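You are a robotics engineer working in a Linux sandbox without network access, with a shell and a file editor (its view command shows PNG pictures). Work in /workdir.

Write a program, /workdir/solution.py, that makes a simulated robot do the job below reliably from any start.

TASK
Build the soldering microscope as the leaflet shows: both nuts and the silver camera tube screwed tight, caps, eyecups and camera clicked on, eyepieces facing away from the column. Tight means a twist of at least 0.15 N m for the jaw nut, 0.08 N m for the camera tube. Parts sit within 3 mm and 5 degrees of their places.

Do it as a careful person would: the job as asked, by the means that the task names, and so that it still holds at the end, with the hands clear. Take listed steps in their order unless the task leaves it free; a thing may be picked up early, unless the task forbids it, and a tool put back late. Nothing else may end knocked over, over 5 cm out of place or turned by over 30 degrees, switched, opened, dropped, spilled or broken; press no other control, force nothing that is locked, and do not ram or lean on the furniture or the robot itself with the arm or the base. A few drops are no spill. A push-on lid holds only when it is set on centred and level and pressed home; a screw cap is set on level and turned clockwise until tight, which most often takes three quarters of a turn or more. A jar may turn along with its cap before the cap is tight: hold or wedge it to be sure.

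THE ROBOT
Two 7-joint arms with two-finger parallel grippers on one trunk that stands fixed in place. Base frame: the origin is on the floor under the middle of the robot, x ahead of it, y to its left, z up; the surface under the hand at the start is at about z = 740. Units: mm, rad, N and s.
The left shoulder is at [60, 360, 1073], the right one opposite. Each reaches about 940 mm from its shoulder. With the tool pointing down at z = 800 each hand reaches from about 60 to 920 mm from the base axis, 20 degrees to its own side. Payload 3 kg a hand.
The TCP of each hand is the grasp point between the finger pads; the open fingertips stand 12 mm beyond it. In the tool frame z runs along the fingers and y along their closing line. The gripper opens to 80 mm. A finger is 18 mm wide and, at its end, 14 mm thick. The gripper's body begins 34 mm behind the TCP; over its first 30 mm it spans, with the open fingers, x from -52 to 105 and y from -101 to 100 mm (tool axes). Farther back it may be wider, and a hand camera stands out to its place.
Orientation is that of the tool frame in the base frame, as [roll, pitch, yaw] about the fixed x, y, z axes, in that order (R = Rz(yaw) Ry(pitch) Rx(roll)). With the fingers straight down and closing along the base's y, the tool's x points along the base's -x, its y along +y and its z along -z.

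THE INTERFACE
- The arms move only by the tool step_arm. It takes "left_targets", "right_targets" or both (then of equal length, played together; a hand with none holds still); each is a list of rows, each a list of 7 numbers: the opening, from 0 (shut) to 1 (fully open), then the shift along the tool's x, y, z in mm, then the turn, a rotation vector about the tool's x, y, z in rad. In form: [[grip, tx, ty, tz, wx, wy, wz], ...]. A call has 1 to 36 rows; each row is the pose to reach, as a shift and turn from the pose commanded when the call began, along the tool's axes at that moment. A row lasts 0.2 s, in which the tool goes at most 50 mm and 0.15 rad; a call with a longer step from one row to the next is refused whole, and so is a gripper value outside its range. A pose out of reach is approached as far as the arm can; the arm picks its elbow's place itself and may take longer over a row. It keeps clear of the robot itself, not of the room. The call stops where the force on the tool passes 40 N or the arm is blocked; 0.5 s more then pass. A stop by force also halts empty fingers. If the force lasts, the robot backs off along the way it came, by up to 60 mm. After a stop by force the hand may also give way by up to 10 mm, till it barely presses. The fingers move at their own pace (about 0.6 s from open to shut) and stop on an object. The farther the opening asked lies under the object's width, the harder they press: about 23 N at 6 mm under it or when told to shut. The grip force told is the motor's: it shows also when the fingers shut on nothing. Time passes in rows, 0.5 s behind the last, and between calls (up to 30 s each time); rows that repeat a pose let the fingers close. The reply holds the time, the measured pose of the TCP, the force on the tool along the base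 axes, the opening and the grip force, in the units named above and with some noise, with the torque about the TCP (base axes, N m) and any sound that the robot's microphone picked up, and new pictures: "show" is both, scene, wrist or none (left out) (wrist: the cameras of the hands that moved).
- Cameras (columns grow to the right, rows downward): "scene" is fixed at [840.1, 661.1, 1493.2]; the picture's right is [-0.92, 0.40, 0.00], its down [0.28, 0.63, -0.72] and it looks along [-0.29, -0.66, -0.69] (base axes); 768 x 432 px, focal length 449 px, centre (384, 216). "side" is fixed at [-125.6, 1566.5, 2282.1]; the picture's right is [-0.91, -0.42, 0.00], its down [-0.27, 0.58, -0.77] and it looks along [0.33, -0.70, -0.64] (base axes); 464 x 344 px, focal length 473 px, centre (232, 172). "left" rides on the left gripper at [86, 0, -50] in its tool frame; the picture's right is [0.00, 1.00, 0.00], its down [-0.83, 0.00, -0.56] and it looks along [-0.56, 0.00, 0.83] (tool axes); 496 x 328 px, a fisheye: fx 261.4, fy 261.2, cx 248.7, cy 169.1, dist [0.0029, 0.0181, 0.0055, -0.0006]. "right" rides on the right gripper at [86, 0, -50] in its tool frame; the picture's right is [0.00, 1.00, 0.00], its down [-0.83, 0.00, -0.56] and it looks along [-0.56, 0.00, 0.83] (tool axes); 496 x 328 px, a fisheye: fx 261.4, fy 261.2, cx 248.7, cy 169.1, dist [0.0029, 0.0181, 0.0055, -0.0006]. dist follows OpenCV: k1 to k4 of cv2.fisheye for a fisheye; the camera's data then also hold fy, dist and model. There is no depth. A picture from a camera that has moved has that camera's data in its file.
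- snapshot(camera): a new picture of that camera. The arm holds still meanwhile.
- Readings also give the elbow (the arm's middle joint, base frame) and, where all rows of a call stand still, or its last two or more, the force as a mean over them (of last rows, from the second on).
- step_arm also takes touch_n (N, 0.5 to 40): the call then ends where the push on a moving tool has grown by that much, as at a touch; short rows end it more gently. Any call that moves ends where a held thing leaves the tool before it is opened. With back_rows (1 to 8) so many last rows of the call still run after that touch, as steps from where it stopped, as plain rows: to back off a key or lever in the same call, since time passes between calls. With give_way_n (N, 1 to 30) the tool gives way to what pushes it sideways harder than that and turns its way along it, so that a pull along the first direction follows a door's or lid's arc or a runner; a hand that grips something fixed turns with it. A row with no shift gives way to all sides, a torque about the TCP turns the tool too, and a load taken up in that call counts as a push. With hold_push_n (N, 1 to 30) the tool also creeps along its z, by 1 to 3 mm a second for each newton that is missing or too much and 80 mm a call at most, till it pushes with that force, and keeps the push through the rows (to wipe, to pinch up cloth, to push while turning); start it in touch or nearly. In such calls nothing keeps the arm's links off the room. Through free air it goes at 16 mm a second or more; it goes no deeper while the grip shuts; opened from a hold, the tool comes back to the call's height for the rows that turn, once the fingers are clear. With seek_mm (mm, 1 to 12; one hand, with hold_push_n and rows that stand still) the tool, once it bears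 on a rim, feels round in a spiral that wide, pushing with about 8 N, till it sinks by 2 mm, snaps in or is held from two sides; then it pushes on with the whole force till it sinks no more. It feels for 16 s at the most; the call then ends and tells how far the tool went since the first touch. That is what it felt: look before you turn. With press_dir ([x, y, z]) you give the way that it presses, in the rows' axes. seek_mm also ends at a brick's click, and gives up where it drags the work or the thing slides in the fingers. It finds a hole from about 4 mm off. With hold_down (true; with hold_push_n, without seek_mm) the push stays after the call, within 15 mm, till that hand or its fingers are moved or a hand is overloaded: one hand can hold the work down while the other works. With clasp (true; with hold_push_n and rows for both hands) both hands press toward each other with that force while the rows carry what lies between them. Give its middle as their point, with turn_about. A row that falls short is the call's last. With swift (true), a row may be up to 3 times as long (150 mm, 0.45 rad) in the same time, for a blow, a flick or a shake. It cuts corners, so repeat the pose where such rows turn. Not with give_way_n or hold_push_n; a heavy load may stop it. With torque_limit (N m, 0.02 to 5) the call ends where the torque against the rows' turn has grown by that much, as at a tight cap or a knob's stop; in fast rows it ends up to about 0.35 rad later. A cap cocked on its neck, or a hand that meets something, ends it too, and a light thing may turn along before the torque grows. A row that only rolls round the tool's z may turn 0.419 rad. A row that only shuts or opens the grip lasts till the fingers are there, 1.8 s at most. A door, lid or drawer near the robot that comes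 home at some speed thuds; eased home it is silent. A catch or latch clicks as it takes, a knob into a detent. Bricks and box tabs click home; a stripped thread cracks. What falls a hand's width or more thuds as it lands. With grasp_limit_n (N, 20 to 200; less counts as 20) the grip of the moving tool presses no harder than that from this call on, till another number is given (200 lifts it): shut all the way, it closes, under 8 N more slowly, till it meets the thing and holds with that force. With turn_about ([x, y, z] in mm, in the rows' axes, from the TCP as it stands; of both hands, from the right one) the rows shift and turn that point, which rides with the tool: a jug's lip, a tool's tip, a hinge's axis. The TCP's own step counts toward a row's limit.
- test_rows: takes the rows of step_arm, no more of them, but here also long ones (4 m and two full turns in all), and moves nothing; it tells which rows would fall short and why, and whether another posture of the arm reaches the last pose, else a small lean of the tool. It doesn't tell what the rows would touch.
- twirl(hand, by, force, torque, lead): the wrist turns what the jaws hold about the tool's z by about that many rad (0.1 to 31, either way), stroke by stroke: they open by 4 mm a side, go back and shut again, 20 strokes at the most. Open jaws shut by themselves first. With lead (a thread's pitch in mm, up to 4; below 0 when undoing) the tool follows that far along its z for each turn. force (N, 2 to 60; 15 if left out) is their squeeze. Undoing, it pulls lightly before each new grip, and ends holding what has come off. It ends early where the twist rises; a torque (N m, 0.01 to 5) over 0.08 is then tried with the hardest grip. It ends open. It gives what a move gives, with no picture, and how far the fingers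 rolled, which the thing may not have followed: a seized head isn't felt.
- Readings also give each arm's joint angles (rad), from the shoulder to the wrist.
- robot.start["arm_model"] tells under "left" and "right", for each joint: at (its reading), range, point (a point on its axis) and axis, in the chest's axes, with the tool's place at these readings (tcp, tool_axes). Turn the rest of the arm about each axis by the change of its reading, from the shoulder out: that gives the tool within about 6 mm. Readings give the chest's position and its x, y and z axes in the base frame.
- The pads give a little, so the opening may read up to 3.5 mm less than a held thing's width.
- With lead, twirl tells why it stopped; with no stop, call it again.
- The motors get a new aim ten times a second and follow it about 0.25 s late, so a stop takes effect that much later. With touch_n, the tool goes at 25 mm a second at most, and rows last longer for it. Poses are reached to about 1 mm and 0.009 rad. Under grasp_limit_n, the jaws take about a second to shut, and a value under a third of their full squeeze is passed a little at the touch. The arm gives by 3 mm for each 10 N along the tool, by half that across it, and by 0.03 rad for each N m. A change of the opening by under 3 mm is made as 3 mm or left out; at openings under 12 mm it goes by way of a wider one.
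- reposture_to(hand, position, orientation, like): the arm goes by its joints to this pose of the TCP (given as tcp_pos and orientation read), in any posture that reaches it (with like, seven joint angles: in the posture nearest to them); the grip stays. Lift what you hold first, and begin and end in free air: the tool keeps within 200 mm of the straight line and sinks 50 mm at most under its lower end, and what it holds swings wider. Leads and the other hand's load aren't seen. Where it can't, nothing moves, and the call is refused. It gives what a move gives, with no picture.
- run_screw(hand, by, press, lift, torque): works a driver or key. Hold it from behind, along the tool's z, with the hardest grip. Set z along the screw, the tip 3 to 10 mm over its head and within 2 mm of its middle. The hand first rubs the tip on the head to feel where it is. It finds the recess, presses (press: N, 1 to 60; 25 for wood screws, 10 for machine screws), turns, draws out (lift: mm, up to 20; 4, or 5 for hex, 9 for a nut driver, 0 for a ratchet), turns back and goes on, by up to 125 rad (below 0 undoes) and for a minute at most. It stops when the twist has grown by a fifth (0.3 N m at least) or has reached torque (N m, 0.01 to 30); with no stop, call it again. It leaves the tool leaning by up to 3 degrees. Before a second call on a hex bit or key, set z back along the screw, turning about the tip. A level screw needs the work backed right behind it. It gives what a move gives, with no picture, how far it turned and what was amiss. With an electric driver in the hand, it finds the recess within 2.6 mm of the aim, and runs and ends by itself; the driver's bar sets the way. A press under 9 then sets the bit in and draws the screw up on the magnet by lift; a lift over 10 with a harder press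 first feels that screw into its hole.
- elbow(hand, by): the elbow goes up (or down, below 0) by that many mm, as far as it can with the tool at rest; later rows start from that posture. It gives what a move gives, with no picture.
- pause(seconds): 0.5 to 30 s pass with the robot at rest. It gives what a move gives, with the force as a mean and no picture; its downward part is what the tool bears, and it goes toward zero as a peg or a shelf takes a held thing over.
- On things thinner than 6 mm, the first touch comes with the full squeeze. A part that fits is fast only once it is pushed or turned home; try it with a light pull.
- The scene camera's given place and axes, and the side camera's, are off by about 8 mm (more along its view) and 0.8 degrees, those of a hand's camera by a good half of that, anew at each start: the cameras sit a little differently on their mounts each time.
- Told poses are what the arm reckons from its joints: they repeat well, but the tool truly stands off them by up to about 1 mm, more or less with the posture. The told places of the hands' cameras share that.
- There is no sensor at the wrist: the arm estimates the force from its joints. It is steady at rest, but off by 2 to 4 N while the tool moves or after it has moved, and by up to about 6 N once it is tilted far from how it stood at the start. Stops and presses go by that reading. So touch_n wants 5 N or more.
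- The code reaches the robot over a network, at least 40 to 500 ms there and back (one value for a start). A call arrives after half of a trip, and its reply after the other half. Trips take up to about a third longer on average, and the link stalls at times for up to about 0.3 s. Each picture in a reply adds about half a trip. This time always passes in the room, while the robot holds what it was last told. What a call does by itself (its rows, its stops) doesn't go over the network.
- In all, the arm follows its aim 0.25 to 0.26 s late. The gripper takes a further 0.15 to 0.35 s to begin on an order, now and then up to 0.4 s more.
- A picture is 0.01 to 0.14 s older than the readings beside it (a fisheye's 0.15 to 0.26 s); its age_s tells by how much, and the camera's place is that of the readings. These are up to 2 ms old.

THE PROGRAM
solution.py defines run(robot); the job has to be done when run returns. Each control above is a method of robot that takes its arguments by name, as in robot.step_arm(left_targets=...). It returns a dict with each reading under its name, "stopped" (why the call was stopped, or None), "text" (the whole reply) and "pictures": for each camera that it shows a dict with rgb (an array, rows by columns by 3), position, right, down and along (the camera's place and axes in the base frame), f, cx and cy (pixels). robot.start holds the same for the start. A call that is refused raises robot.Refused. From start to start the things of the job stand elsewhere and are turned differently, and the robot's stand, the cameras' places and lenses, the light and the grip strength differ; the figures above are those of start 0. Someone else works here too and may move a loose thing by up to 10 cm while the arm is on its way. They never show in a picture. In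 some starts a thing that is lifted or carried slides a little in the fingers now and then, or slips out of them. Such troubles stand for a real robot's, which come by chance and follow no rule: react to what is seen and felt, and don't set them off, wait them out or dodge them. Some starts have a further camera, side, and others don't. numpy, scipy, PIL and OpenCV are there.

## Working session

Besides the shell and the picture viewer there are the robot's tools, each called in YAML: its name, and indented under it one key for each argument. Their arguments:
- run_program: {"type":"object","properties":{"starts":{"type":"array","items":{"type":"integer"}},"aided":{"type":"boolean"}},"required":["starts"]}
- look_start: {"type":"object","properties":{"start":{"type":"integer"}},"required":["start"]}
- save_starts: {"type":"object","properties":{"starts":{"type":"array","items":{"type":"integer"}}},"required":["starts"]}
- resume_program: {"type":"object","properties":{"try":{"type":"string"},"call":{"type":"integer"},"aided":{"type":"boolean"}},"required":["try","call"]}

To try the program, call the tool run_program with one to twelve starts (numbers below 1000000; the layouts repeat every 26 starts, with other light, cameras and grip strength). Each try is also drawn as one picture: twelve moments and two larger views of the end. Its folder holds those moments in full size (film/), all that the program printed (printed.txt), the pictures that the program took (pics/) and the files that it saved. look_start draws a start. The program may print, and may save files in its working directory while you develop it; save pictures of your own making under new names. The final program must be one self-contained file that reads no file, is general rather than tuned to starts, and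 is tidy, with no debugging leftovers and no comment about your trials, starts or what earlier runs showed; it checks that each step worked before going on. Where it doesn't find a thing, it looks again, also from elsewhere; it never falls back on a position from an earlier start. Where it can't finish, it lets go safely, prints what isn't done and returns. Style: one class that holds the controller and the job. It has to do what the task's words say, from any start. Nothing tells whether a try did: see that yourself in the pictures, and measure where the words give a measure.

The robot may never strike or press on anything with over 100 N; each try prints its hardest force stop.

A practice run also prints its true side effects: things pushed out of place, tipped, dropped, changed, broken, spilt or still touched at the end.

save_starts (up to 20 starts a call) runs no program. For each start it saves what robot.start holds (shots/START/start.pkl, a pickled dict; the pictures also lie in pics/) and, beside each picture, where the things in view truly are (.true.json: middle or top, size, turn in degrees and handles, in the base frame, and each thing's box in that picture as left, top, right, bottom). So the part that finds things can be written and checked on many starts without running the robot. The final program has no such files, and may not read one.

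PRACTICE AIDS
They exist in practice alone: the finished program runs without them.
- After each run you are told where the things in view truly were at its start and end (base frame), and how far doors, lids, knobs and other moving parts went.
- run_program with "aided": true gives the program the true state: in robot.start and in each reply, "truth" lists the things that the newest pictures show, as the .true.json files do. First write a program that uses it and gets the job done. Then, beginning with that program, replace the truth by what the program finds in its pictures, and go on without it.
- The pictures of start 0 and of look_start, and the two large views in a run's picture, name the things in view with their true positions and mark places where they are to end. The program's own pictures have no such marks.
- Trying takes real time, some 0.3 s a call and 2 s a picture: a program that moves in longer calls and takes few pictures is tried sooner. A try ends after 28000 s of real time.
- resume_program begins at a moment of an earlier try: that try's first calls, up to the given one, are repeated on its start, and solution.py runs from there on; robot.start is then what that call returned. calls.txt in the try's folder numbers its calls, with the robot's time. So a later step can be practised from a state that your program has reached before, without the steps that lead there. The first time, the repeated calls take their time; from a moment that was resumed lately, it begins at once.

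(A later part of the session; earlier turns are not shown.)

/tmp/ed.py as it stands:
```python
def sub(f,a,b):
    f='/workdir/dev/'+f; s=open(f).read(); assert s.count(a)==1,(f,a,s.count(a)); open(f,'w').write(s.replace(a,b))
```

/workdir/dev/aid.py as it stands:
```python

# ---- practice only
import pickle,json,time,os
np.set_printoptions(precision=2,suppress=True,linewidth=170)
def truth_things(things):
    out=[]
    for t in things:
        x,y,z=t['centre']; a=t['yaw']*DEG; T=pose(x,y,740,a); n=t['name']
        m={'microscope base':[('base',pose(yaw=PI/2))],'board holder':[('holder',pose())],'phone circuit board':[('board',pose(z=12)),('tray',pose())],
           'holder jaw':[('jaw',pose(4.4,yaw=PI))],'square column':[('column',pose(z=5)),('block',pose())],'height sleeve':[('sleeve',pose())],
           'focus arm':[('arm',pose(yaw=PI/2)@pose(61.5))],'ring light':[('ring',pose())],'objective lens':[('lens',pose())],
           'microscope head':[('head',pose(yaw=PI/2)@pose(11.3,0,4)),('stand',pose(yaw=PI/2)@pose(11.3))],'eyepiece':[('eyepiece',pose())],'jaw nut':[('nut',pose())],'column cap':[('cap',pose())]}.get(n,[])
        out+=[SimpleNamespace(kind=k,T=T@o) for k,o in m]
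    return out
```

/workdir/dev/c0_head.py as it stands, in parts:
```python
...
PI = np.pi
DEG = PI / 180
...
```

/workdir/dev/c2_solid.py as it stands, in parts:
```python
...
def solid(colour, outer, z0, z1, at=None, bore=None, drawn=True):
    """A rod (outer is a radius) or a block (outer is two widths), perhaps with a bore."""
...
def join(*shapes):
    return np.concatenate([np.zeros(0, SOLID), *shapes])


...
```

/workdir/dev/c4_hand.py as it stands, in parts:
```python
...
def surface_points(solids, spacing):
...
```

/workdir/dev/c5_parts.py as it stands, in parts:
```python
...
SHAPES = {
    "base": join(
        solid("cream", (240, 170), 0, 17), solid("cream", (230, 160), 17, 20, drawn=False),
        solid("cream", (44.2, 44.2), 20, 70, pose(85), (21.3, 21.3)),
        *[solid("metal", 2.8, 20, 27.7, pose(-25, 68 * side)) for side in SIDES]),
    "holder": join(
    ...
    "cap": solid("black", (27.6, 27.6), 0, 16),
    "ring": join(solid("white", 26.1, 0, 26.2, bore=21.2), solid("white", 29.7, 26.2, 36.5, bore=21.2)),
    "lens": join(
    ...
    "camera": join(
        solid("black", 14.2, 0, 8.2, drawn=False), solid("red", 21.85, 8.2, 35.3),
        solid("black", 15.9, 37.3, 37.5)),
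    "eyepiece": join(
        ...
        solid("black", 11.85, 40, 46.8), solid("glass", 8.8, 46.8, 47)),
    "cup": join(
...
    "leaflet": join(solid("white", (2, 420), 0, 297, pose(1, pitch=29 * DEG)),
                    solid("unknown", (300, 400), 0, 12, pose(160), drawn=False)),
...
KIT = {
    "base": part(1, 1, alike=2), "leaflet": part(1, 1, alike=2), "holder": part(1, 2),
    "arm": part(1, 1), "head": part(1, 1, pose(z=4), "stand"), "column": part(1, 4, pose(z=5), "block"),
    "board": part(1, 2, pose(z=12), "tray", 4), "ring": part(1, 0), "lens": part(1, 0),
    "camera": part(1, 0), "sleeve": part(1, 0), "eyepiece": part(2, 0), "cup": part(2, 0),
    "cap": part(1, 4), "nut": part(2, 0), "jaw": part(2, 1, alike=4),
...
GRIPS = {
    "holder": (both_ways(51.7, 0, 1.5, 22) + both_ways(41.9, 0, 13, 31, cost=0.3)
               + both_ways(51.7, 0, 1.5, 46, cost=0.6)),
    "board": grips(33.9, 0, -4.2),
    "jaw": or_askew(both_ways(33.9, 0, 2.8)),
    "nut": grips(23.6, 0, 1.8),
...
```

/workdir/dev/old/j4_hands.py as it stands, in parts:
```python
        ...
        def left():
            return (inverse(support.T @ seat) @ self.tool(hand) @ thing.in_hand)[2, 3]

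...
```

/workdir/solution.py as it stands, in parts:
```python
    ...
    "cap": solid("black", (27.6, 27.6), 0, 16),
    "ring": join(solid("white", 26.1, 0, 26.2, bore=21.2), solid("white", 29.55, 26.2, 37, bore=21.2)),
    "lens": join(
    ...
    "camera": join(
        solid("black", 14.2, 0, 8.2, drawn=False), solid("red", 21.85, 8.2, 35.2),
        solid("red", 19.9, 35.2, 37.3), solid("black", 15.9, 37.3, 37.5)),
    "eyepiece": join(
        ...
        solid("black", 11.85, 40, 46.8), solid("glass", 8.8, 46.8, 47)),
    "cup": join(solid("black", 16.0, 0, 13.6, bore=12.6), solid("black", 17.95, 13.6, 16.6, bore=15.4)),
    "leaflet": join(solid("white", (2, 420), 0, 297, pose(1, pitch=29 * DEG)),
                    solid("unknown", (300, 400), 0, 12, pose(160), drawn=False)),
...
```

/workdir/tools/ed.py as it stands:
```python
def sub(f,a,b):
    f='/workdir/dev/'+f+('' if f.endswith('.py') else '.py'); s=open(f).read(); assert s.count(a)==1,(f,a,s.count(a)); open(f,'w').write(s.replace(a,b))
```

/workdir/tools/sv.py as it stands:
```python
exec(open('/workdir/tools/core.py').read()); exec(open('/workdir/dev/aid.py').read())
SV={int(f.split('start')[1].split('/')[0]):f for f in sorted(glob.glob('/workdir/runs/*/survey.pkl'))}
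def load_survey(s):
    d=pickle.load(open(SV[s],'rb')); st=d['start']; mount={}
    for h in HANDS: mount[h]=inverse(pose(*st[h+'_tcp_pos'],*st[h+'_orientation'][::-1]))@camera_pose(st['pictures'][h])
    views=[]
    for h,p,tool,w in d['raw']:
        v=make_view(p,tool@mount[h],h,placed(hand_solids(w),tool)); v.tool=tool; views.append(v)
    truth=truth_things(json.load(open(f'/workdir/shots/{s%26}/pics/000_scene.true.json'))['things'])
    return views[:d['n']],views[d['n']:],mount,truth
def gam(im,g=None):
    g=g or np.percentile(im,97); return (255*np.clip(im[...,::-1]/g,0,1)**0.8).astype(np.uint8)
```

```bash
cd /workdir; export OMP_NUM_THREADS=1 OPENBLAS_NUM_THREADS=1; cat > /tmp/e.py <<'E'
exec(open('tools/ed.py').read())
sub('c5_parts','''    "cup": join(solid("black", 16.0, 0, 13.6, bore=12.6), solid("black", 17.95, 13.6, 16.6, bore=15.4)),
''','''    "cup": join(
        solid("black", 15.9, 0, 10, bore=12.6), solid("black", 17.9, 10, 13.9, bore=12.6),
        solid("black", 17.9, 13.9, 16.7, bore=17.8)),
''')
sub('c5_parts','''solid("red", 21.85, 8.2, 35.2),
        solid("red", 19.9, 35.2, 37.3), solid("black", 15.9, 37.3, 37.5)),''','''solid("red", 21.85, 8.2, 35.3),
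        solid("black", 15.9, 37.3, 37.5)),''')
sub('c5_parts','solid("white", 29.55, 26.2, 37, bore=21.2)','solid("white", 29.7, 26.2, 36.5, bore=21.2)')
E
python /tmp/e.py; cat > /tmp/t.py <<'E'
exec(open('/workdir/tools/sv.py').read())
from scipy.spatial import cKDTree
N=40000; i=np.arange(N)+.5; z=1-2*i/N; a=i*PI*(1+5**.5); D=np.c_[np.sqrt(1-z*z)*np.cos(a),np.sqrt(1-z*z)*np.sin(a),z]
nb=cKDTree(D).query(D,25)[1]
from scipy.spatial import ConvexHull
for k in GRIPS:
    S=SHAPES[k]; v=np.where(S['round'],PI,4)*(S['half'][:,0]*S['half'][:,1]-S['bore'][:,0]*S['bore'][:,1])*S['half'][:,2]; c=v@S['T'][:,:3,3]/v.sum()
    P=surface_points(S,2.0)-c; P=P[ConvexHull(P).vertices]; h=np.concatenate([(d@P.T).max(1) for d in np.split(D,10)]); nx=nb[np.arange(N),h[nb].argmin(1)]
    for _ in range(10): nx=nx[nx]
    d=D[nx].copy(); n=KIT[k].turns
    if n==0: d=np.c_[np.hypot(d[:,0],d[:,1]),0*z,d[:,2]]
    if n==4: d=np.c_[abs(d[:,:2]).max(1),abs(d[:,:2]).min(1),d[:,2]]
    if n==2: d[:,:2]=abs(d[:,:2])
    out=[]; left=np.ones(N,bool); ids,cnt=np.unique(nx,return_counts=True)
    while left.sum()>0.01*N:
        ids,cnt=np.unique(nx[left],return_counts=True); j=ids[cnt.argmax()]; m=left&(d@d[j]>np.cos(8*DEG)); left&=~m
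        if m.mean()>.012: out.append(f'{d[j].round(2)}{m.mean():.0%}')
    print(k,c.round(),' '.join(out))
E
python /tmp/t.py
```

```text
holder [-0. -0.  8.] [ 0.01  0.   -1.  ]33% [0.  0.6 0.8]23% [0.   0.03 1.  ]9% [ 0.    1.   -0.02]6% [0.   0.96 0.27]8% [ 0.    0.97 -0.23]8% [0.   0.99 0.12]2% [0.   0.89 0.46]4% [ 0.    0.86 -0.51]2% [1.   0.   0.01]1%
board [0. 0. 2.] [0.   0.01 1.  ]48% [ 0.01  0.   -1.  ]41% [ 0.    0.96 -0.3 ]6% [ 0.    1.   -0.01]3%
jaw [0. 0. 5.] [ 0.   -0.01  1.  ]39% [-0.01 -0.   -1.  ]37% [-1.   -0.    0.01]7% [-0.   -1.    0.01]4% [ 0.    1.   -0.01]4% [-0.97  0.   -0.25]2% [-0.96 -0.    0.27]2% [ 0.    0.98 -0.22]1% [ 0.   -0.97  0.24]1%
nut [0. 0. 8.] [ 0.01 -0.   -1.  ]34% [0.01 0.   1.  ]28% [1. 0. 0.]39%
column [  0.   0. 100.] [1.   0.02 0.  ]26% [0.96 0.28 0.  ]30% [0.75 0.66 0.  ]25% [0.9  0.44 0.  ]18%
sleeve [ 0.  0. 35.] [0.01 0.   1.  ]6% [ 0.01 -0.   -1.  ]6% [1. 0. 0.]89%
arm [-36.  -0.  22.] [-0.31  0.01  0.95]30% [ 0.01 -0.01 -1.  ]21% [ 0.1  -0.84 -0.53]13% [ 0.1   0.83 -0.55]12% [ 0.01 -1.   -0.  ]8% [ 0.    1.   -0.01]7% [ 1.    0.   -0.01]5% [ 0.07 -0.62 -0.78]3%
cap [0. 0. 8.] [ 0.01  0.   -1.  ]25% [0.01 0.   1.  ]25% [ 1.    0.   -0.01]43% [ 0.91  0.   -0.43]3% [0.9  0.   0.45]3%
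ring [ 0.  0. 21.] [0.01 0.   1.  ]27% [ 0.01 -0.   -1.  ]19% [ 0.99 -0.   -0.14]54%
lens [ 0.  0. 15.] [0.01 0.   1.  ]26% [ 0.01 -0.   -1.  ]21% [ 0.95 -0.   -0.3 ]54%
head [-4. -0. 62.] [-0.94  0.01 -0.35]28% [ 0.34  0.92 -0.19]21% [ 0.33 -0.92 -0.2 ]20% [ 0.98  0.   -0.21]13% [ 0.34 -0.    0.94]12% [-0.58 -0.    0.82]3% [-0.01 -0.   -1.  ]1% [-0.25 -0.87 -0.43]2%
tube [ 0.  0. 18.] [ 0.01 -0.   -1.  ]10% [1. 0. 0.]79% [0.6 0.  0.8]11%
camera [ 0.  0. 20.] [0.01 0.   1.  ]21% [ 0.01 -0.   -1.  ]9% [1. 0. 0.]52% [ 0.73 -0.   -0.68]17%
eyepiece [ 0.  0. 25.] [0.01 0.   1.  ]6% [ 0.01 -0.   -1.  ]4% [ 1. -0. -0.]89%
cup [0. 0. 8.] [ 0.01 -0.   -1.  ]28% [0.01 0.   1.  ]28% [ 0.98 -0.   -0.2 ]44%
```

```bash
cd /workdir; wc -l dev/*.py; ls tools; cat tools/build.sh
```

```text
    14 dev/aid.py
    95 dev/c0_head.py
    81 dev/c1_kin.py
   171 dev/c2_solid.py
   130 dev/c3_view.py
    51 dev/c4_hand.py
   214 dev/c5_parts.py
   127 dev/c6_fit.py
   114 dev/c7_search.py
    72 dev/c8_plan.py
    52 dev/dims.py
    15 dev/e1.py
    41 dev/e2.py
    58 dev/e3.py
    39 dev/e4.py
    22 dev/e5.py
   227 dev/j1_core.py
   141 dev/j2_see.py
   124 dev/j3_plan.py
   235 dev/j4_hands.py
   162 dev/j5_screw.py
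    78 dev/j6_job.py
    41 dev/lib0.py
    84 dev/log.py
    15 dev/r1.py
  2403 total
ba.py
build.sh
core.py
crops.py
dimfit.py
ed.py
events.py
geo.py
groups.py
held.py
mock.py
mon.sh
mont.py
moved.py
offs.py
plan.py
plan2.py
rec.py
refit.py
sv.py
top.py
tr.sh
up.py
#!/bin/bash
# build.sh [extra files]: concatenates the pieces into solution.py
cd /workdir; cat dev/c[0-8]_*.py dev/j[0-9]_*.py "$@" > solution.py; python -m py_compile solution.py && wc -l solution.py
```

```bash
cd /workdir; cat dev/c0_head.py dev/c1_kin.py dev/c2_solid.py dev/c3_view.py dev/c4_hand.py
```

```text
"""Builds the soldering microscope with two arms, guided by the hand cameras."""

from itertools import product
from types import SimpleNamespace

import cv2
import numpy as np
from scipy import ndimage
from scipy.sparse import csgraph
from scipy.spatial.transform import Rotation
from scipy.stats import qmc

PI = np.pi
DEG = PI / 180
TABLE_Z = 740.0
HANDS = ("left", "right")


# ---------------------------------------------------------------- poses

def pose(x=0.0, y=0.0, z=0.0, yaw=0.0, pitch=0.0, roll=0.0):
    """A 4 x 4 pose with R = Rz(yaw) Ry(pitch) Rx(roll)."""
    cy, sy, cp, sp = np.cos(yaw), np.sin(yaw), np.cos(pitch), np.sin(pitch)
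    cr, sr = np.cos(roll), np.sin(roll)
    return np.array([[cy * cp, cy * sp * sr - sy * cr, cy * sp * cr + sy * sr, x],
                     [sy * cp, sy * sp * sr + cy * cr, sy * sp * cr - cy * sr, y],
                     [-sp, cp * sr, cp * cr, z],
                     [0.0, 0.0, 0.0, 1.0]])


def inverse(T):
    out = np.eye(4)
    out[:3, :3] = T[:3, :3].T
    out[:3, 3] = -T[:3, :3].T @ T[:3, 3]
    return out


def rigid(T):
    """The nearest pose with square unit axes."""
    u, _, vt = np.linalg.svd(T[:3, :3])
    out = np.array(T, float)
    out[:3, :3] = u @ vt
    return out


def frame(axes, origin):
    return rigid(np.vstack([np.c_[np.transpose(axes), origin], [0, 0, 0, 1]]))


def apply(T, points):
    return np.asarray(points, float) @ T[:3, :3].T + T[:3, 3]


def from_twist(twist):
    """The pose for a shift and a rotation vector."""
    T = np.eye(4)
    T[:3, :3] = Rotation.from_rotvec(twist[3:]).as_matrix()
    T[:3, 3] = twist[:3]
    return T


def to_twist(T):
    return np.r_[T[:3, 3], Rotation.from_matrix(T[:3, :3]).as_rotvec()]


def shifted(T, shift):
    """The pose moved along the base axes."""
    out = T.copy()
    out[:3, 3] += shift
    return out


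def unit(v):
    v = np.asarray(v, float)
    return v / (np.linalg.norm(v, axis=-1, keepdims=True) + 1e-12)


def dot(a, b):
    return (a * b).sum(-1)


def wrap(angle, period=2 * PI):
    return (angle + period / 2) % period - period / 2


def heading(T):
    return np.arctan2(T[1, 0], T[0, 0])


def angle_between(a, b):
    return np.arccos(np.clip(dot(unit(a), unit(b)), -1, 1))


TOOL_DOWN = pose(pitch=PI)


# ---------------------------------------------------------------- arm kinematics

def read_arm(model, chest):
    """The joint axes and the tool of one arm in the base frame."""
    return SimpleNamespace(at=np.array(model["at"]), limits=np.array(model["range"]),
                           point=np.add(model["point"], chest), axis=unit(model["axis"]),
                           tool=frame(model["tool_axes"], np.add(model["tcp"], chest)))


def turn_matrices(axis, angles):
    K = np.cross(np.eye(3), axis)
    angles = np.asarray(angles)[..., None, None]
    return np.eye(3) + np.sin(angles) * K + (1 - np.cos(angles)) * (K @ K)


def rotate(R, v):
    return (R @ np.asarray(v)[..., None])[..., 0]


def turn_between(axis, a, b):
    """The angle about the axis that takes a to b."""
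    return np.arctan2(np.cross(a, b) @ axis, dot(a, b) - (a @ axis) * (b @ axis))


def two_turns(first, second, a, b, sign):
    """Angles with turn(first) turn(second) a = b, or nan where there are none."""
    k = first @ second
    alpha = (k * (a @ second) - b @ first) / (k * k - 1)
    beta = (k * (b @ first) - a @ second) / (k * k - 1)
    square = (dot(a, a) - alpha ** 2 - beta ** 2 - 2 * alpha * beta * k) / (1 - k * k)
    gamma = sign * np.sqrt(np.where(square >= 0, square, np.nan))
    mid = alpha[:, None] * first + beta[:, None] * second + gamma[:, None] * np.cross(first, second)
    return turn_between(first, mid, b), turn_between(second, a, mid)


def arm_postures(arm, T, step=0.03):
    """All joint angles that reach the tool pose, sampled along the last joint."""
    axis, shoulder, wrist = arm.axis, arm.point[0], arm.point[4]
    G = T @ inverse(arm.tool)
    a7 = np.arange(*arm.limits[6], step) - arm.at[6]
    back7 = turn_matrices(axis[6], -a7)
    R6 = G[:3, :3] @ back7
    wrist_now = apply(G, rotate(back7, wrist - arm.point[6]) + arm.point[6])
    u, v = wrist - arm.point[3], shoulder - arm.point[3]
    u, v = u - axis[3] * (u @ axis[3]), v - axis[3] * (v @ axis[3])
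    cosine = (u @ u + v @ v - dot(wrist_now - shoulder, wrist_now - shoulder)) / (
        2 * np.linalg.norm(u) * np.linalg.norm(v))
    near = np.flatnonzero(abs(cosine) < 1)
    pick = np.tile(near, 4)
    signs = np.repeat([[1, 1], [1, -1], [-1, 1], [-1, -1]], len(near), axis=0)
    folded = turn_between(axis[3], u, v)
    a4 = folded - np.sign(folded) * np.arccos(cosine[pick])
    R4 = turn_matrices(axis[3], a4)
    before = rotate(R6[pick].transpose(0, 2, 1), shoulder - wrist_now[pick])
    after = rotate(R4.transpose(0, 2, 1), shoulder - arm.point[3]) + arm.point[3] - wrist
    a5, a6 = two_turns(axis[4], axis[5], before, after, signs[:, 0])
    R3 = R6[pick] @ (R4 @ turn_matrices(axis[4], a5) @ turn_matrices(axis[5], a6)).transpose(0, 2, 1)
    a1, a2 = two_turns(axis[0], axis[1], np.tile(axis[2], (len(pick), 1)), R3 @ axis[2], signs[:, 1])
    rest = (turn_matrices(axis[0], a1) @ turn_matrices(axis[1], a2)).transpose(0, 2, 1) @ R3
    a3 = turn_between(axis[2], axis[1], rest @ axis[1])
    q = np.stack([a1, a2, a3, a4, a5, a6, a7[pick]], 1) + arm.at
    q = arm.limits.mean(1) + wrap(q - arm.limits.mean(1))
    return q[((q > arm.limits[:, 0]) & (q < arm.limits[:, 1])).all(1)]


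def arm_links(arm, q):
    """Points and axes of the joints, and the tool poses, for rows of joint angles."""
    q = np.atleast_2d(q)
    R, t = np.tile(np.eye(3), (len(q), 1, 1)), np.zeros((len(q), 3))
    points, axes = [], []
    for j in range(7):
        points.append(R @ arm.point[j] + t)
        axes.append(R @ arm.axis[j])
        R = R @ turn_matrices(arm.axis[j], q[:, j] - arm.at[j])
        t = points[-1] - R @ arm.point[j]
    tools = np.tile(np.eye(4), (len(q), 1, 1))
    tools[:, :3, :3] = R @ arm.tool[:3, :3]
    tools[:, :3, 3] = R @ arm.tool[:3, 3] + t
    return np.stack(points, 1), np.stack(axes, 1), tools


# ---------------------------------------------------------------- solids

SOLID = np.dtype([("T", float, (4, 4)), ("half", float, 3), ("round", bool), ("bore", float, 2),
                  ("round_bore", bool), ("colour", float, 3), ("vague", bool), ("drawn", bool)])

# Colours are relative to the bench top. Metal mirrors its surroundings, so its colour is vague.
COLOURS = {
    "bench": (1.0, 1.0, 1.0), "cream": (1.6, 1.52, 1.3), "white": (1.65, 1.6, 1.45),
    "black": (0.34, 0.33, 0.31), "foam": (0.52, 0.51, 0.49), "blue": (0.25, 0.45, 0.95),
    "cyan": (0.3, 0.95, 1.1), "green": (0.3, 0.7, 0.35), "red": (1.3, 0.25, 0.22),
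    "glass": (0.42, 0.66, 0.85), "metal": (1.15, 1.15, 1.1), "unknown": (1.0, 1.0, 1.0),
}


def solid(colour, outer, z0, z1, at=None, bore=None, drawn=True):
    """A rod (outer is a radius) or a block (outer is two widths), perhaps with a bore."""
    s = np.zeros(1, SOLID)
    s["T"] = (np.eye(4) if at is None else at) @ pose(z=(z0 + z1) / 2)
    s["round"] = np.isscalar(outer)
    s["half"][0, :2] = outer if np.isscalar(outer) else np.divide(outer, 2)
    s["half"][0, 2] = (z1 - z0) / 2
    if bore is not None:
        s["round_bore"] = np.isscalar(bore)
        s["bore"] = bore if np.isscalar(bore) else np.divide(bore, 2)
    s["colour"] = COLOURS[colour]
    s["vague"] = colour in ("metal", "unknown")
    s["drawn"] = drawn
    return s


def join(*shapes):
    return np.concatenate([np.zeros(0, SOLID), *shapes])


def placed(shape, T):
    out = shape.copy()
    out["T"] = T @ shape["T"]
    return out


def prism_span(o, d, half, is_round):
    """Where rays enter and leave endless upright prisms."""
    low, high = (-half - o) / d, (half - o) / d
    enter, leave = np.minimum(low, high).max(1), np.maximum(low, high).min(1)
    a, b = dot(d, d), dot(o, d)
    square = b * b - a * (dot(o, o) - half[:, 0] ** 2)
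    root = np.where(square > 0, np.sqrt(abs(square)), -1e6)
    return np.where(is_round, (-b - root) / a, enter), np.where(is_round, (-b + root) / a, leave)


def cast(solids, origin, rays):
    """For each ray the distance, the solid, its surface normal and whether that is in a bore."""
    centre = solids["T"][:, :3, 3] - origin
    along = rays @ centre.T
    reach = dot(solids["half"], solids["half"])
    ray, which = np.nonzero((dot(centre, centre) - along ** 2 < reach) & (along > -np.sqrt(reach)))
    R = solids["T"][which, :3, :3]
    half, bore = solids["half"][which], solids["bore"][which]
    o = -np.einsum("nji,nj->ni", R, centre[which])
    d = np.einsum("nji,nj->ni", R, rays[ray]) + 1e-9
    enter, leave = prism_span(o[:, :2], d[:, :2], half[:, :2], solids["round"][which])
    low, high = (-half[:, 2] - o[:, 2]) / d[:, 2], (half[:, 2] - o[:, 2]) / d[:, 2]
    on_end = np.minimum(low, high) > enter
    enter, leave = np.maximum(enter, np.minimum(low, high)), np.minimum(leave, np.maximum(low, high))
    bore_in, bore_out = prism_span(o[:, :2], d[:, :2], bore, solids["round_bore"][which])
    in_bore = (bore[:, 0] > 0) & (bore_in < enter) & (enter < bore_out)
    enter = np.where(in_bore, bore_out, enter)
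    hits = np.flatnonzero((enter < leave) & (enter > 0))
    hits = hits[np.argsort(-enter[hits])]
    first = np.full(len(rays), -1)
    first[ray[hits]] = hits
    found, k = first >= 0, first[first >= 0]
    spot = o[k, :2] + d[k, :2] * enter[k, None]
    is_round = np.where(in_bore[k], solids["round_bore"][which[k]], solids["round"][which[k]])
    share = abs(spot) / np.where(in_bore[k, None], bore[k], half[k, :2])
    wall = np.where(is_round[:, None], unit(spot), np.sign(spot) * (share >= share[:, ::-1]))
    local = np.c_[np.where(in_bore[k, None], -wall, wall), np.zeros(len(k))]
    ends = on_end[k] & ~in_bore[k]
    local[ends] = -np.sign(d[k][ends, 2:]) * [0, 0, 1]
    depth, index = np.full(len(rays), 1e5), np.full(len(rays), -1)
    normal, inside = np.zeros((len(rays), 3)), np.zeros(len(rays), bool)
    depth[found], index[found], inside[found] = enter[k], which[k], in_bore[k]
    normal[found] = np.einsum("nij,nj->ni", R[k], local)
    return depth, index, normal, inside


def shade(solids, origin, rays):
    """The expected colour along each ray, whether it is vague, and the distance."""
    depth, index, normal, inside = cast(solids, origin, rays)
    light = (0.7 + 0.3 * normal[:, 2]) * np.where(inside, 0.6, 1.0)
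    return solids["colour"][index] * light[:, None], solids["vague"][index] | (index < 0), depth


def extents(solids):
    """How far each solid reaches from its middle along the base axes."""
    return np.einsum("nij,nj->ni", abs(solids["T"][:, :3, :3]), solids["half"])


def tops(solids):
    return solids["T"][:, 2, 3] + extents(solids)[:, 2]


def distances(solids, points):
    """The signed distance of each point from the nearest solid; bores count as filled."""
    points = np.asarray(points, float)
    best = np.full(points.shape[:-1], 1e3)
    low, high = points.reshape(-1, 3).min(0), points.reshape(-1, 3).max(0)
    centre, extent = solids["T"][:, :3, 3], extents(solids)
    for s in solids[((centre - extent < high + 130) & (centre + extent > low - 130)).all(1)]:
        x, y, z = np.moveaxis(abs((points - s["T"][:3, 3]) @ s["T"][:3, :3]), -1, 0)
        z = z - s["half"][2]
        if s["round"]:
            x, y = np.hypot(x, y) - s["half"][0], -1e3
        else:
            x, y = x - s["half"][0], y - s["half"][1]
        outside = np.sqrt(np.maximum(x, 0) ** 2 + np.maximum(y, 0) ** 2 + np.maximum(z, 0) ** 2)
        best = np.minimum(best, outside + np.minimum(np.maximum(np.maximum(x, y), z), 0))
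    return best


def rim_points(half, is_round, spacing):
    """Points on the outline of a cross-section, scaled to unit size, and their tangents."""
    if is_round:
        count = max(10, int(2 * PI * half[0] / spacing))
        a = np.arange(count) * 2 * PI / count
        return np.c_[np.cos(a), np.sin(a)], np.c_[-np.sin(a), np.cos(a)]
    points, tangents = [], []
    for k in (0, 1):
        run = spread(half[k], spacing)
        for side in (-1, 1):
            points.append(np.roll(np.c_[run, np.full(len(run), side)], k, 1))
            tangents.append(np.tile(np.roll([1.0, 0.0], k), (len(run), 1)))
    return np.vstack(points), np.vstack(tangents)


def spread(half, spacing):
    count = int(np.clip(2 * half / spacing, 1, 30))
    return (np.arange(count) + 0.5) * 2 / count - 1


def edge_points(solids, eye, spacing):
    """Points on the edges and outlines of solids as seen from the eye, and their tangents."""
    points, tangents, source = [], [], []
    for k, s in enumerate(solids):
        if not s["drawn"]:
            continue
        seen_from = apply(inverse(s["T"]), eye)
        sections = [(s["half"][:2], s["round"])]
        if s["bore"][0] > 0:
            sections.append((s["bore"], s["round_bore"]))
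        for is_bore, (half, is_round) in enumerate(sections):
            rim, along = rim_points(half, is_round, spacing)
            ends = (-1, 1) if s["half"][2] > 0.3 else (np.sign(seen_from[2]),)
            spots = [np.c_[rim, np.full(len(rim), end)] for end in ends]
            ways = [np.c_[along, np.zeros(len(rim))] for _ in ends]
            corners = [(-1, -1), (-1, 1), (1, -1), (1, 1)]
            if is_round:
                off = np.arccos(min(1.0, half[0] / (np.hypot(*seen_from[:2]) + 1e-9)))
                a = np.arctan2(seen_from[1], seen_from[0]) + np.array([-off, off])
                corners = np.c_[np.cos(a), np.sin(a)]
            if not is_bore and s["half"][2] > 1.2:
                run = spread(s["half"][2], spacing)
                spots += [np.c_[np.tile(corner, (len(run), 1)), run] for corner in corners]
                ways += [np.tile([0.0, 0.0, 1.0], (len(run), 1)) for _ in corners]
            spots = np.vstack(spots)
            points.append(apply(s["T"], spots * np.r_[half, s["half"][2]]))
            tangents.append(np.vstack(ways) @ s["T"][:3, :3].T)
            source.append(np.c_[spots, np.full(len(spots), k), np.full(len(spots), is_bore)])
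    return np.vstack(points), np.vstack(tangents), np.vstack(source)


# ---------------------------------------------------------------- pictures

def camera_pose(picture):
    return frame([picture["right"], picture["down"], picture["along"]], picture["position"])


def make_view(picture, T, hand=None, blockers=None):
    """A picture with its camera's pose, and the solids that rode with that camera."""
    rgb = np.asarray(picture["rgb"], np.float32)
    return SimpleNamespace(
        image=cv2.GaussianBlur(rgb, (0, 0), 0.6), T=T, hand=hand,
        blockers=join() if blockers is None else blockers,
        focal=np.array([picture["f"], picture.get("fy", picture["f"])], float),
        centre=np.array([picture["cx"], picture["cy"]], float), lens=picture.get("dist"))


def changed_view(view, blockers, move=np.eye(4)):
    """The view with more things in the way, and moved together with them."""
    out = SimpleNamespace(**vars(view))
    out.T, out.blockers = move @ view.T, placed(join(view.blockers, blockers), move)
    return out


def lens_gain(lens, angle):
    t = angle * angle
    return 1 + t * (lens[0] + t * (lens[1] + t * (lens[2] + t * lens[3])))


def project(view, points):
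    """The pixels at which points of the base frame appear."""
    q = (points - view.T[:3, 3]) @ view.T[:3, :3]
    if view.lens is None:
        scale = 1 / np.maximum(q[..., 2], 1e-3)
    else:
        radius = np.hypot(q[..., 0], q[..., 1]) + 1e-9
        angle = np.minimum(np.arctan2(radius, q[..., 2]), 1.5)
        scale = angle * lens_gain(view.lens, angle) / radius
    return q[..., :2] * scale[..., None] * view.focal + view.centre


def pixel_rays(view, pixels):
    """The directions in the base frame along which pixels look."""
    flat = (pixels - view.centre) / view.focal
    if view.lens is None:
        return unit(np.concatenate([flat, np.ones_like(flat[..., :1])], -1)) @ view.T[:3, :3].T
    radius = np.linalg.norm(flat, axis=-1, keepdims=True) + 1e-9
    angle = radius
    for _ in range(5):
        angle = radius / lens_gain(view.lens, angle)
    return np.concatenate([flat / radius * np.sin(angle), np.cos(angle)], -1) @ view.T[:3, :3].T


def in_picture(view, pixels, margin=3):
    size = np.array(view.image.shape[1::-1])
    return ((pixels > margin) & (pixels < size - 1 - margin)).all(-1)


def sample(image, pixels):
    flat = pixels.reshape(len(pixels), -1, 2).astype(np.float32)
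    values = cv2.remap(image, flat, None, cv2.INTER_LINEAR, borderMode=cv2.BORDER_REPLICATE)
    return values.reshape(pixels.shape[:-1] + image.shape[2:])


def visible_edges(view, solids, others, pitch=3.5):
    """The edge points that the view should show clearly, with the colour step across each."""
    eye = view.T[:3, 3]
    spacing = pitch * np.linalg.norm(solids["T"][:, :3, 3].mean(0) - eye) / view.focal[0]
    points, tangents, source = edge_points(solids, eye, spacing)
    scene = join(solids, others, view.blockers)
    pixels = project(view, points)
    way = project(view, points + 0.2 * tangents) - pixels
    far = np.linalg.norm(points - eye, axis=1)
    keep = in_picture(view, pixels, 5) & (np.linalg.norm(way, axis=1) > 0.06 * view.focal[0] / far)
    keep[keep] = cast(scene, eye, unit(points[keep] - eye))[0] > far[keep] - 1.0
    points, pixels, far, source, tangents = points[keep], pixels[keep], far[keep], source[keep], tangents[keep]
    across = unit(way[keep])[:, ::-1] * [1, -1]
    probes = pixels[:, None] + across[:, None] * np.array([-2.6, -0.5, 0.5, 2.6])[:, None]
    colour, vague, depth = shade(scene, eye, pixel_rays(view, probes.reshape(-1, 2)))
    colour, vague, depth = colour.reshape(-1, 4, 3), vague.reshape(-1, 4), depth.reshape(-1, 4)
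    steps = np.linalg.norm(np.diff(colour, axis=1), axis=2)
    unsure = vague[:, 1] | vague[:, 2]
    jump = abs(depth[:, 1] - depth[:, 2]) > 4
    contrast = np.where(unsure & (jump | (steps[:, 1] > 0.05)), np.maximum(steps[:, 1], 0.3), steps[:, 1])
    trust = np.clip(contrast / 0.6, 0, 1) * np.clip(1.3 - steps[:, ::2].max(1) / (contrast + 1e-6), 0, 1)
    trust = np.where(jump & (contrast < 0.15), 0.12, trust)
    trust *= np.where(jump | (points[:, 2] > TABLE_Z + 1.5), 1.0, 0.3)
    keep = (trust > 0.1) & (depth.min(1) > far - 25)
    step = unit(colour[:, 2] - colour[:, 1]) * (steps[:, 1] > np.where(unsure, 0.9, 0.3))[:, None]
    return SimpleNamespace(points=points[keep], pixels=pixels[keep], across=across[keep],
                           tangents=tangents[keep], step=step[keep], trust=trust[keep], source=source[keep])


def edge_strength(change, level, step):
    """How clearly a change of colour shows an expected step (of any kind, if that is zero)."""
    size = np.where(step.any(-1), dot(change, step), 0.8 * np.sqrt(dot(change, change)))
    return np.maximum(size, 0) / (0.05 * level + 3.0)


def find_edges(view, edges, reach):
    """Notes the four clearest colour steps across each edge point: their offsets and strengths."""
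    offsets = np.arange(-reach - 1, reach + 1.1, 0.5)
    along = edges.across[:, ::-1] * [1, -1]
    line = edges.pixels[:, None] + edges.across[:, None] * offsets[:, None]
    profile = sum(sample(view.image, line + k * along[:, None]) for k in (-1.1, 0, 1.1)) / 3
    level = profile.mean((1, 2))[:, None]
    strength = edge_strength(profile[:, 2:] - profile[:, :-2], level, edges.step[:, None])
    strength = ndimage.gaussian_filter1d(strength, 0.8, axis=1)
    before, mid, after = strength[:, :-2], strength[:, 1:-1], strength[:, 2:]
    peaks = np.where((mid > before) & (mid >= after), mid, 0)
    spot = offsets[2:-2] + 0.25 * (before - after) / np.minimum(before - 2 * mid + after, -1e-9)
    top = np.argsort(-peaks, axis=1)[:, :4]
    edges.strength = np.take_along_axis(peaks, top, 1)
    edges.offset = np.where(edges.strength > 0, np.take_along_axis(spot, top, 1), 99.0)


def edge_slopes(view, edges, points):
    """By how many pixels each point moves across its edge for a mm along each base axis."""
    pixels = project(view, points)
    return np.stack([dot(project(view, points + 0.1 * e) - pixels, edges.across) * 10 for e in np.eye(3)], 1)


def match_edges(view, edges, points, width):
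    """Each point's miss in pixels, and its weight."""
    misses = edges.offset - dot(project(view, points) - edges.pixels, edges.across)[:, None]
    clear = edges.strength ** 2 / (edges.strength ** 2 + 1)
    weights = clear * edges.strength / (edges.strength.max(1, keepdims=True) + 1e-6)
    weights = weights / (1 + (misses / width) ** 2) ** 2
    best = weights.argmax(1)[:, None]
    return np.take_along_axis(misses, best, 1)[:, 0], np.take_along_axis(weights, best, 1)[:, 0] * edges.trust


# ---------------------------------------------------------------- the robot's body

def hand_solids(opening):
    """The fingers and the gripper's body in the tool frame."""
    parts = [solid("unknown", (40, 204), -64, -34)]
    for side in (-1, 1):
        parts += [solid("unknown", (18.5, 14.5), -8, 12, pose(0, side * (opening / 2 + 7.25))),
                  solid("unknown", (20, 19), -21, -8, pose(0, side * (opening / 2 + 12.5))),
                  solid("unknown", (22, 19), -34, -21, pose(0, side * (opening / 2 + 18)))]
    return join(*parts)


def surface_points(solids, spacing):
    points = []
    for s in solids:
        runs = [np.linspace(-1, 1, int(np.ceil(2 * half / spacing)) + 1) for half in s["half"]]
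        grid = np.stack(np.meshgrid(*runs), -1).reshape(-1, 3)
        grid = grid[abs(grid).max(1) > 0.999]
        if s["round"]:
            grid[:, :2] = unit(grid[:, :2]) * abs(grid[:, :2]).max(1, keepdims=True)
        points.append(apply(s["T"], grid * s["half"]))
    return np.vstack(points)


WRIST_POINTS = np.vstack([
    surface_points(join(solid("unknown", (62, 204), -105, -64), solid("unknown", 50, -150, -105),
                        solid("unknown", (45, 12), -100, -72, pose(50))), 22),
    surface_points(join(solid("unknown", (33, 36), -82, -45, pose(-36)),
                        solid("unknown", (40, 30), -86, -47, pose(89))), 12)])


def hand_points(opening):
    """Points all over the gripper and its camera, the body's first and the fingers' second."""
    solids = hand_solids(opening)
    return np.vstack([WRIST_POINTS, surface_points(solids[:1], 12)]), surface_points(solids[1:], 9)


BALL_RADII = np.array([85, 80, 80, 75, 70, 55, 55, 65, 60, 75])


def arm_balls(arm, q):
    """The centres of balls that cover the links, from the upper arm down, and the tool poses."""
    points, axes, tools = arm_links(arm, q)
    shoulder, elbow, wrist = points[:, 0], points[:, 3], points[:, 4]
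    fore, flange = wrist - elbow, tools[:, :3, 3] - 160 * tools[:, :3, 2]
    centres = [(shoulder + elbow) / 2, elbow - 40 * axes[:, 3], elbow + 40 * axes[:, 3],
               elbow + 0.3 * fore, elbow + 0.6 * fore, wrist - 70 * axes[:, 5],
               wrist + 70 * axes[:, 5], wrist, flange - 70 * tools[:, :3, 2], flange]
    return np.stack(centres, 1), tools
```

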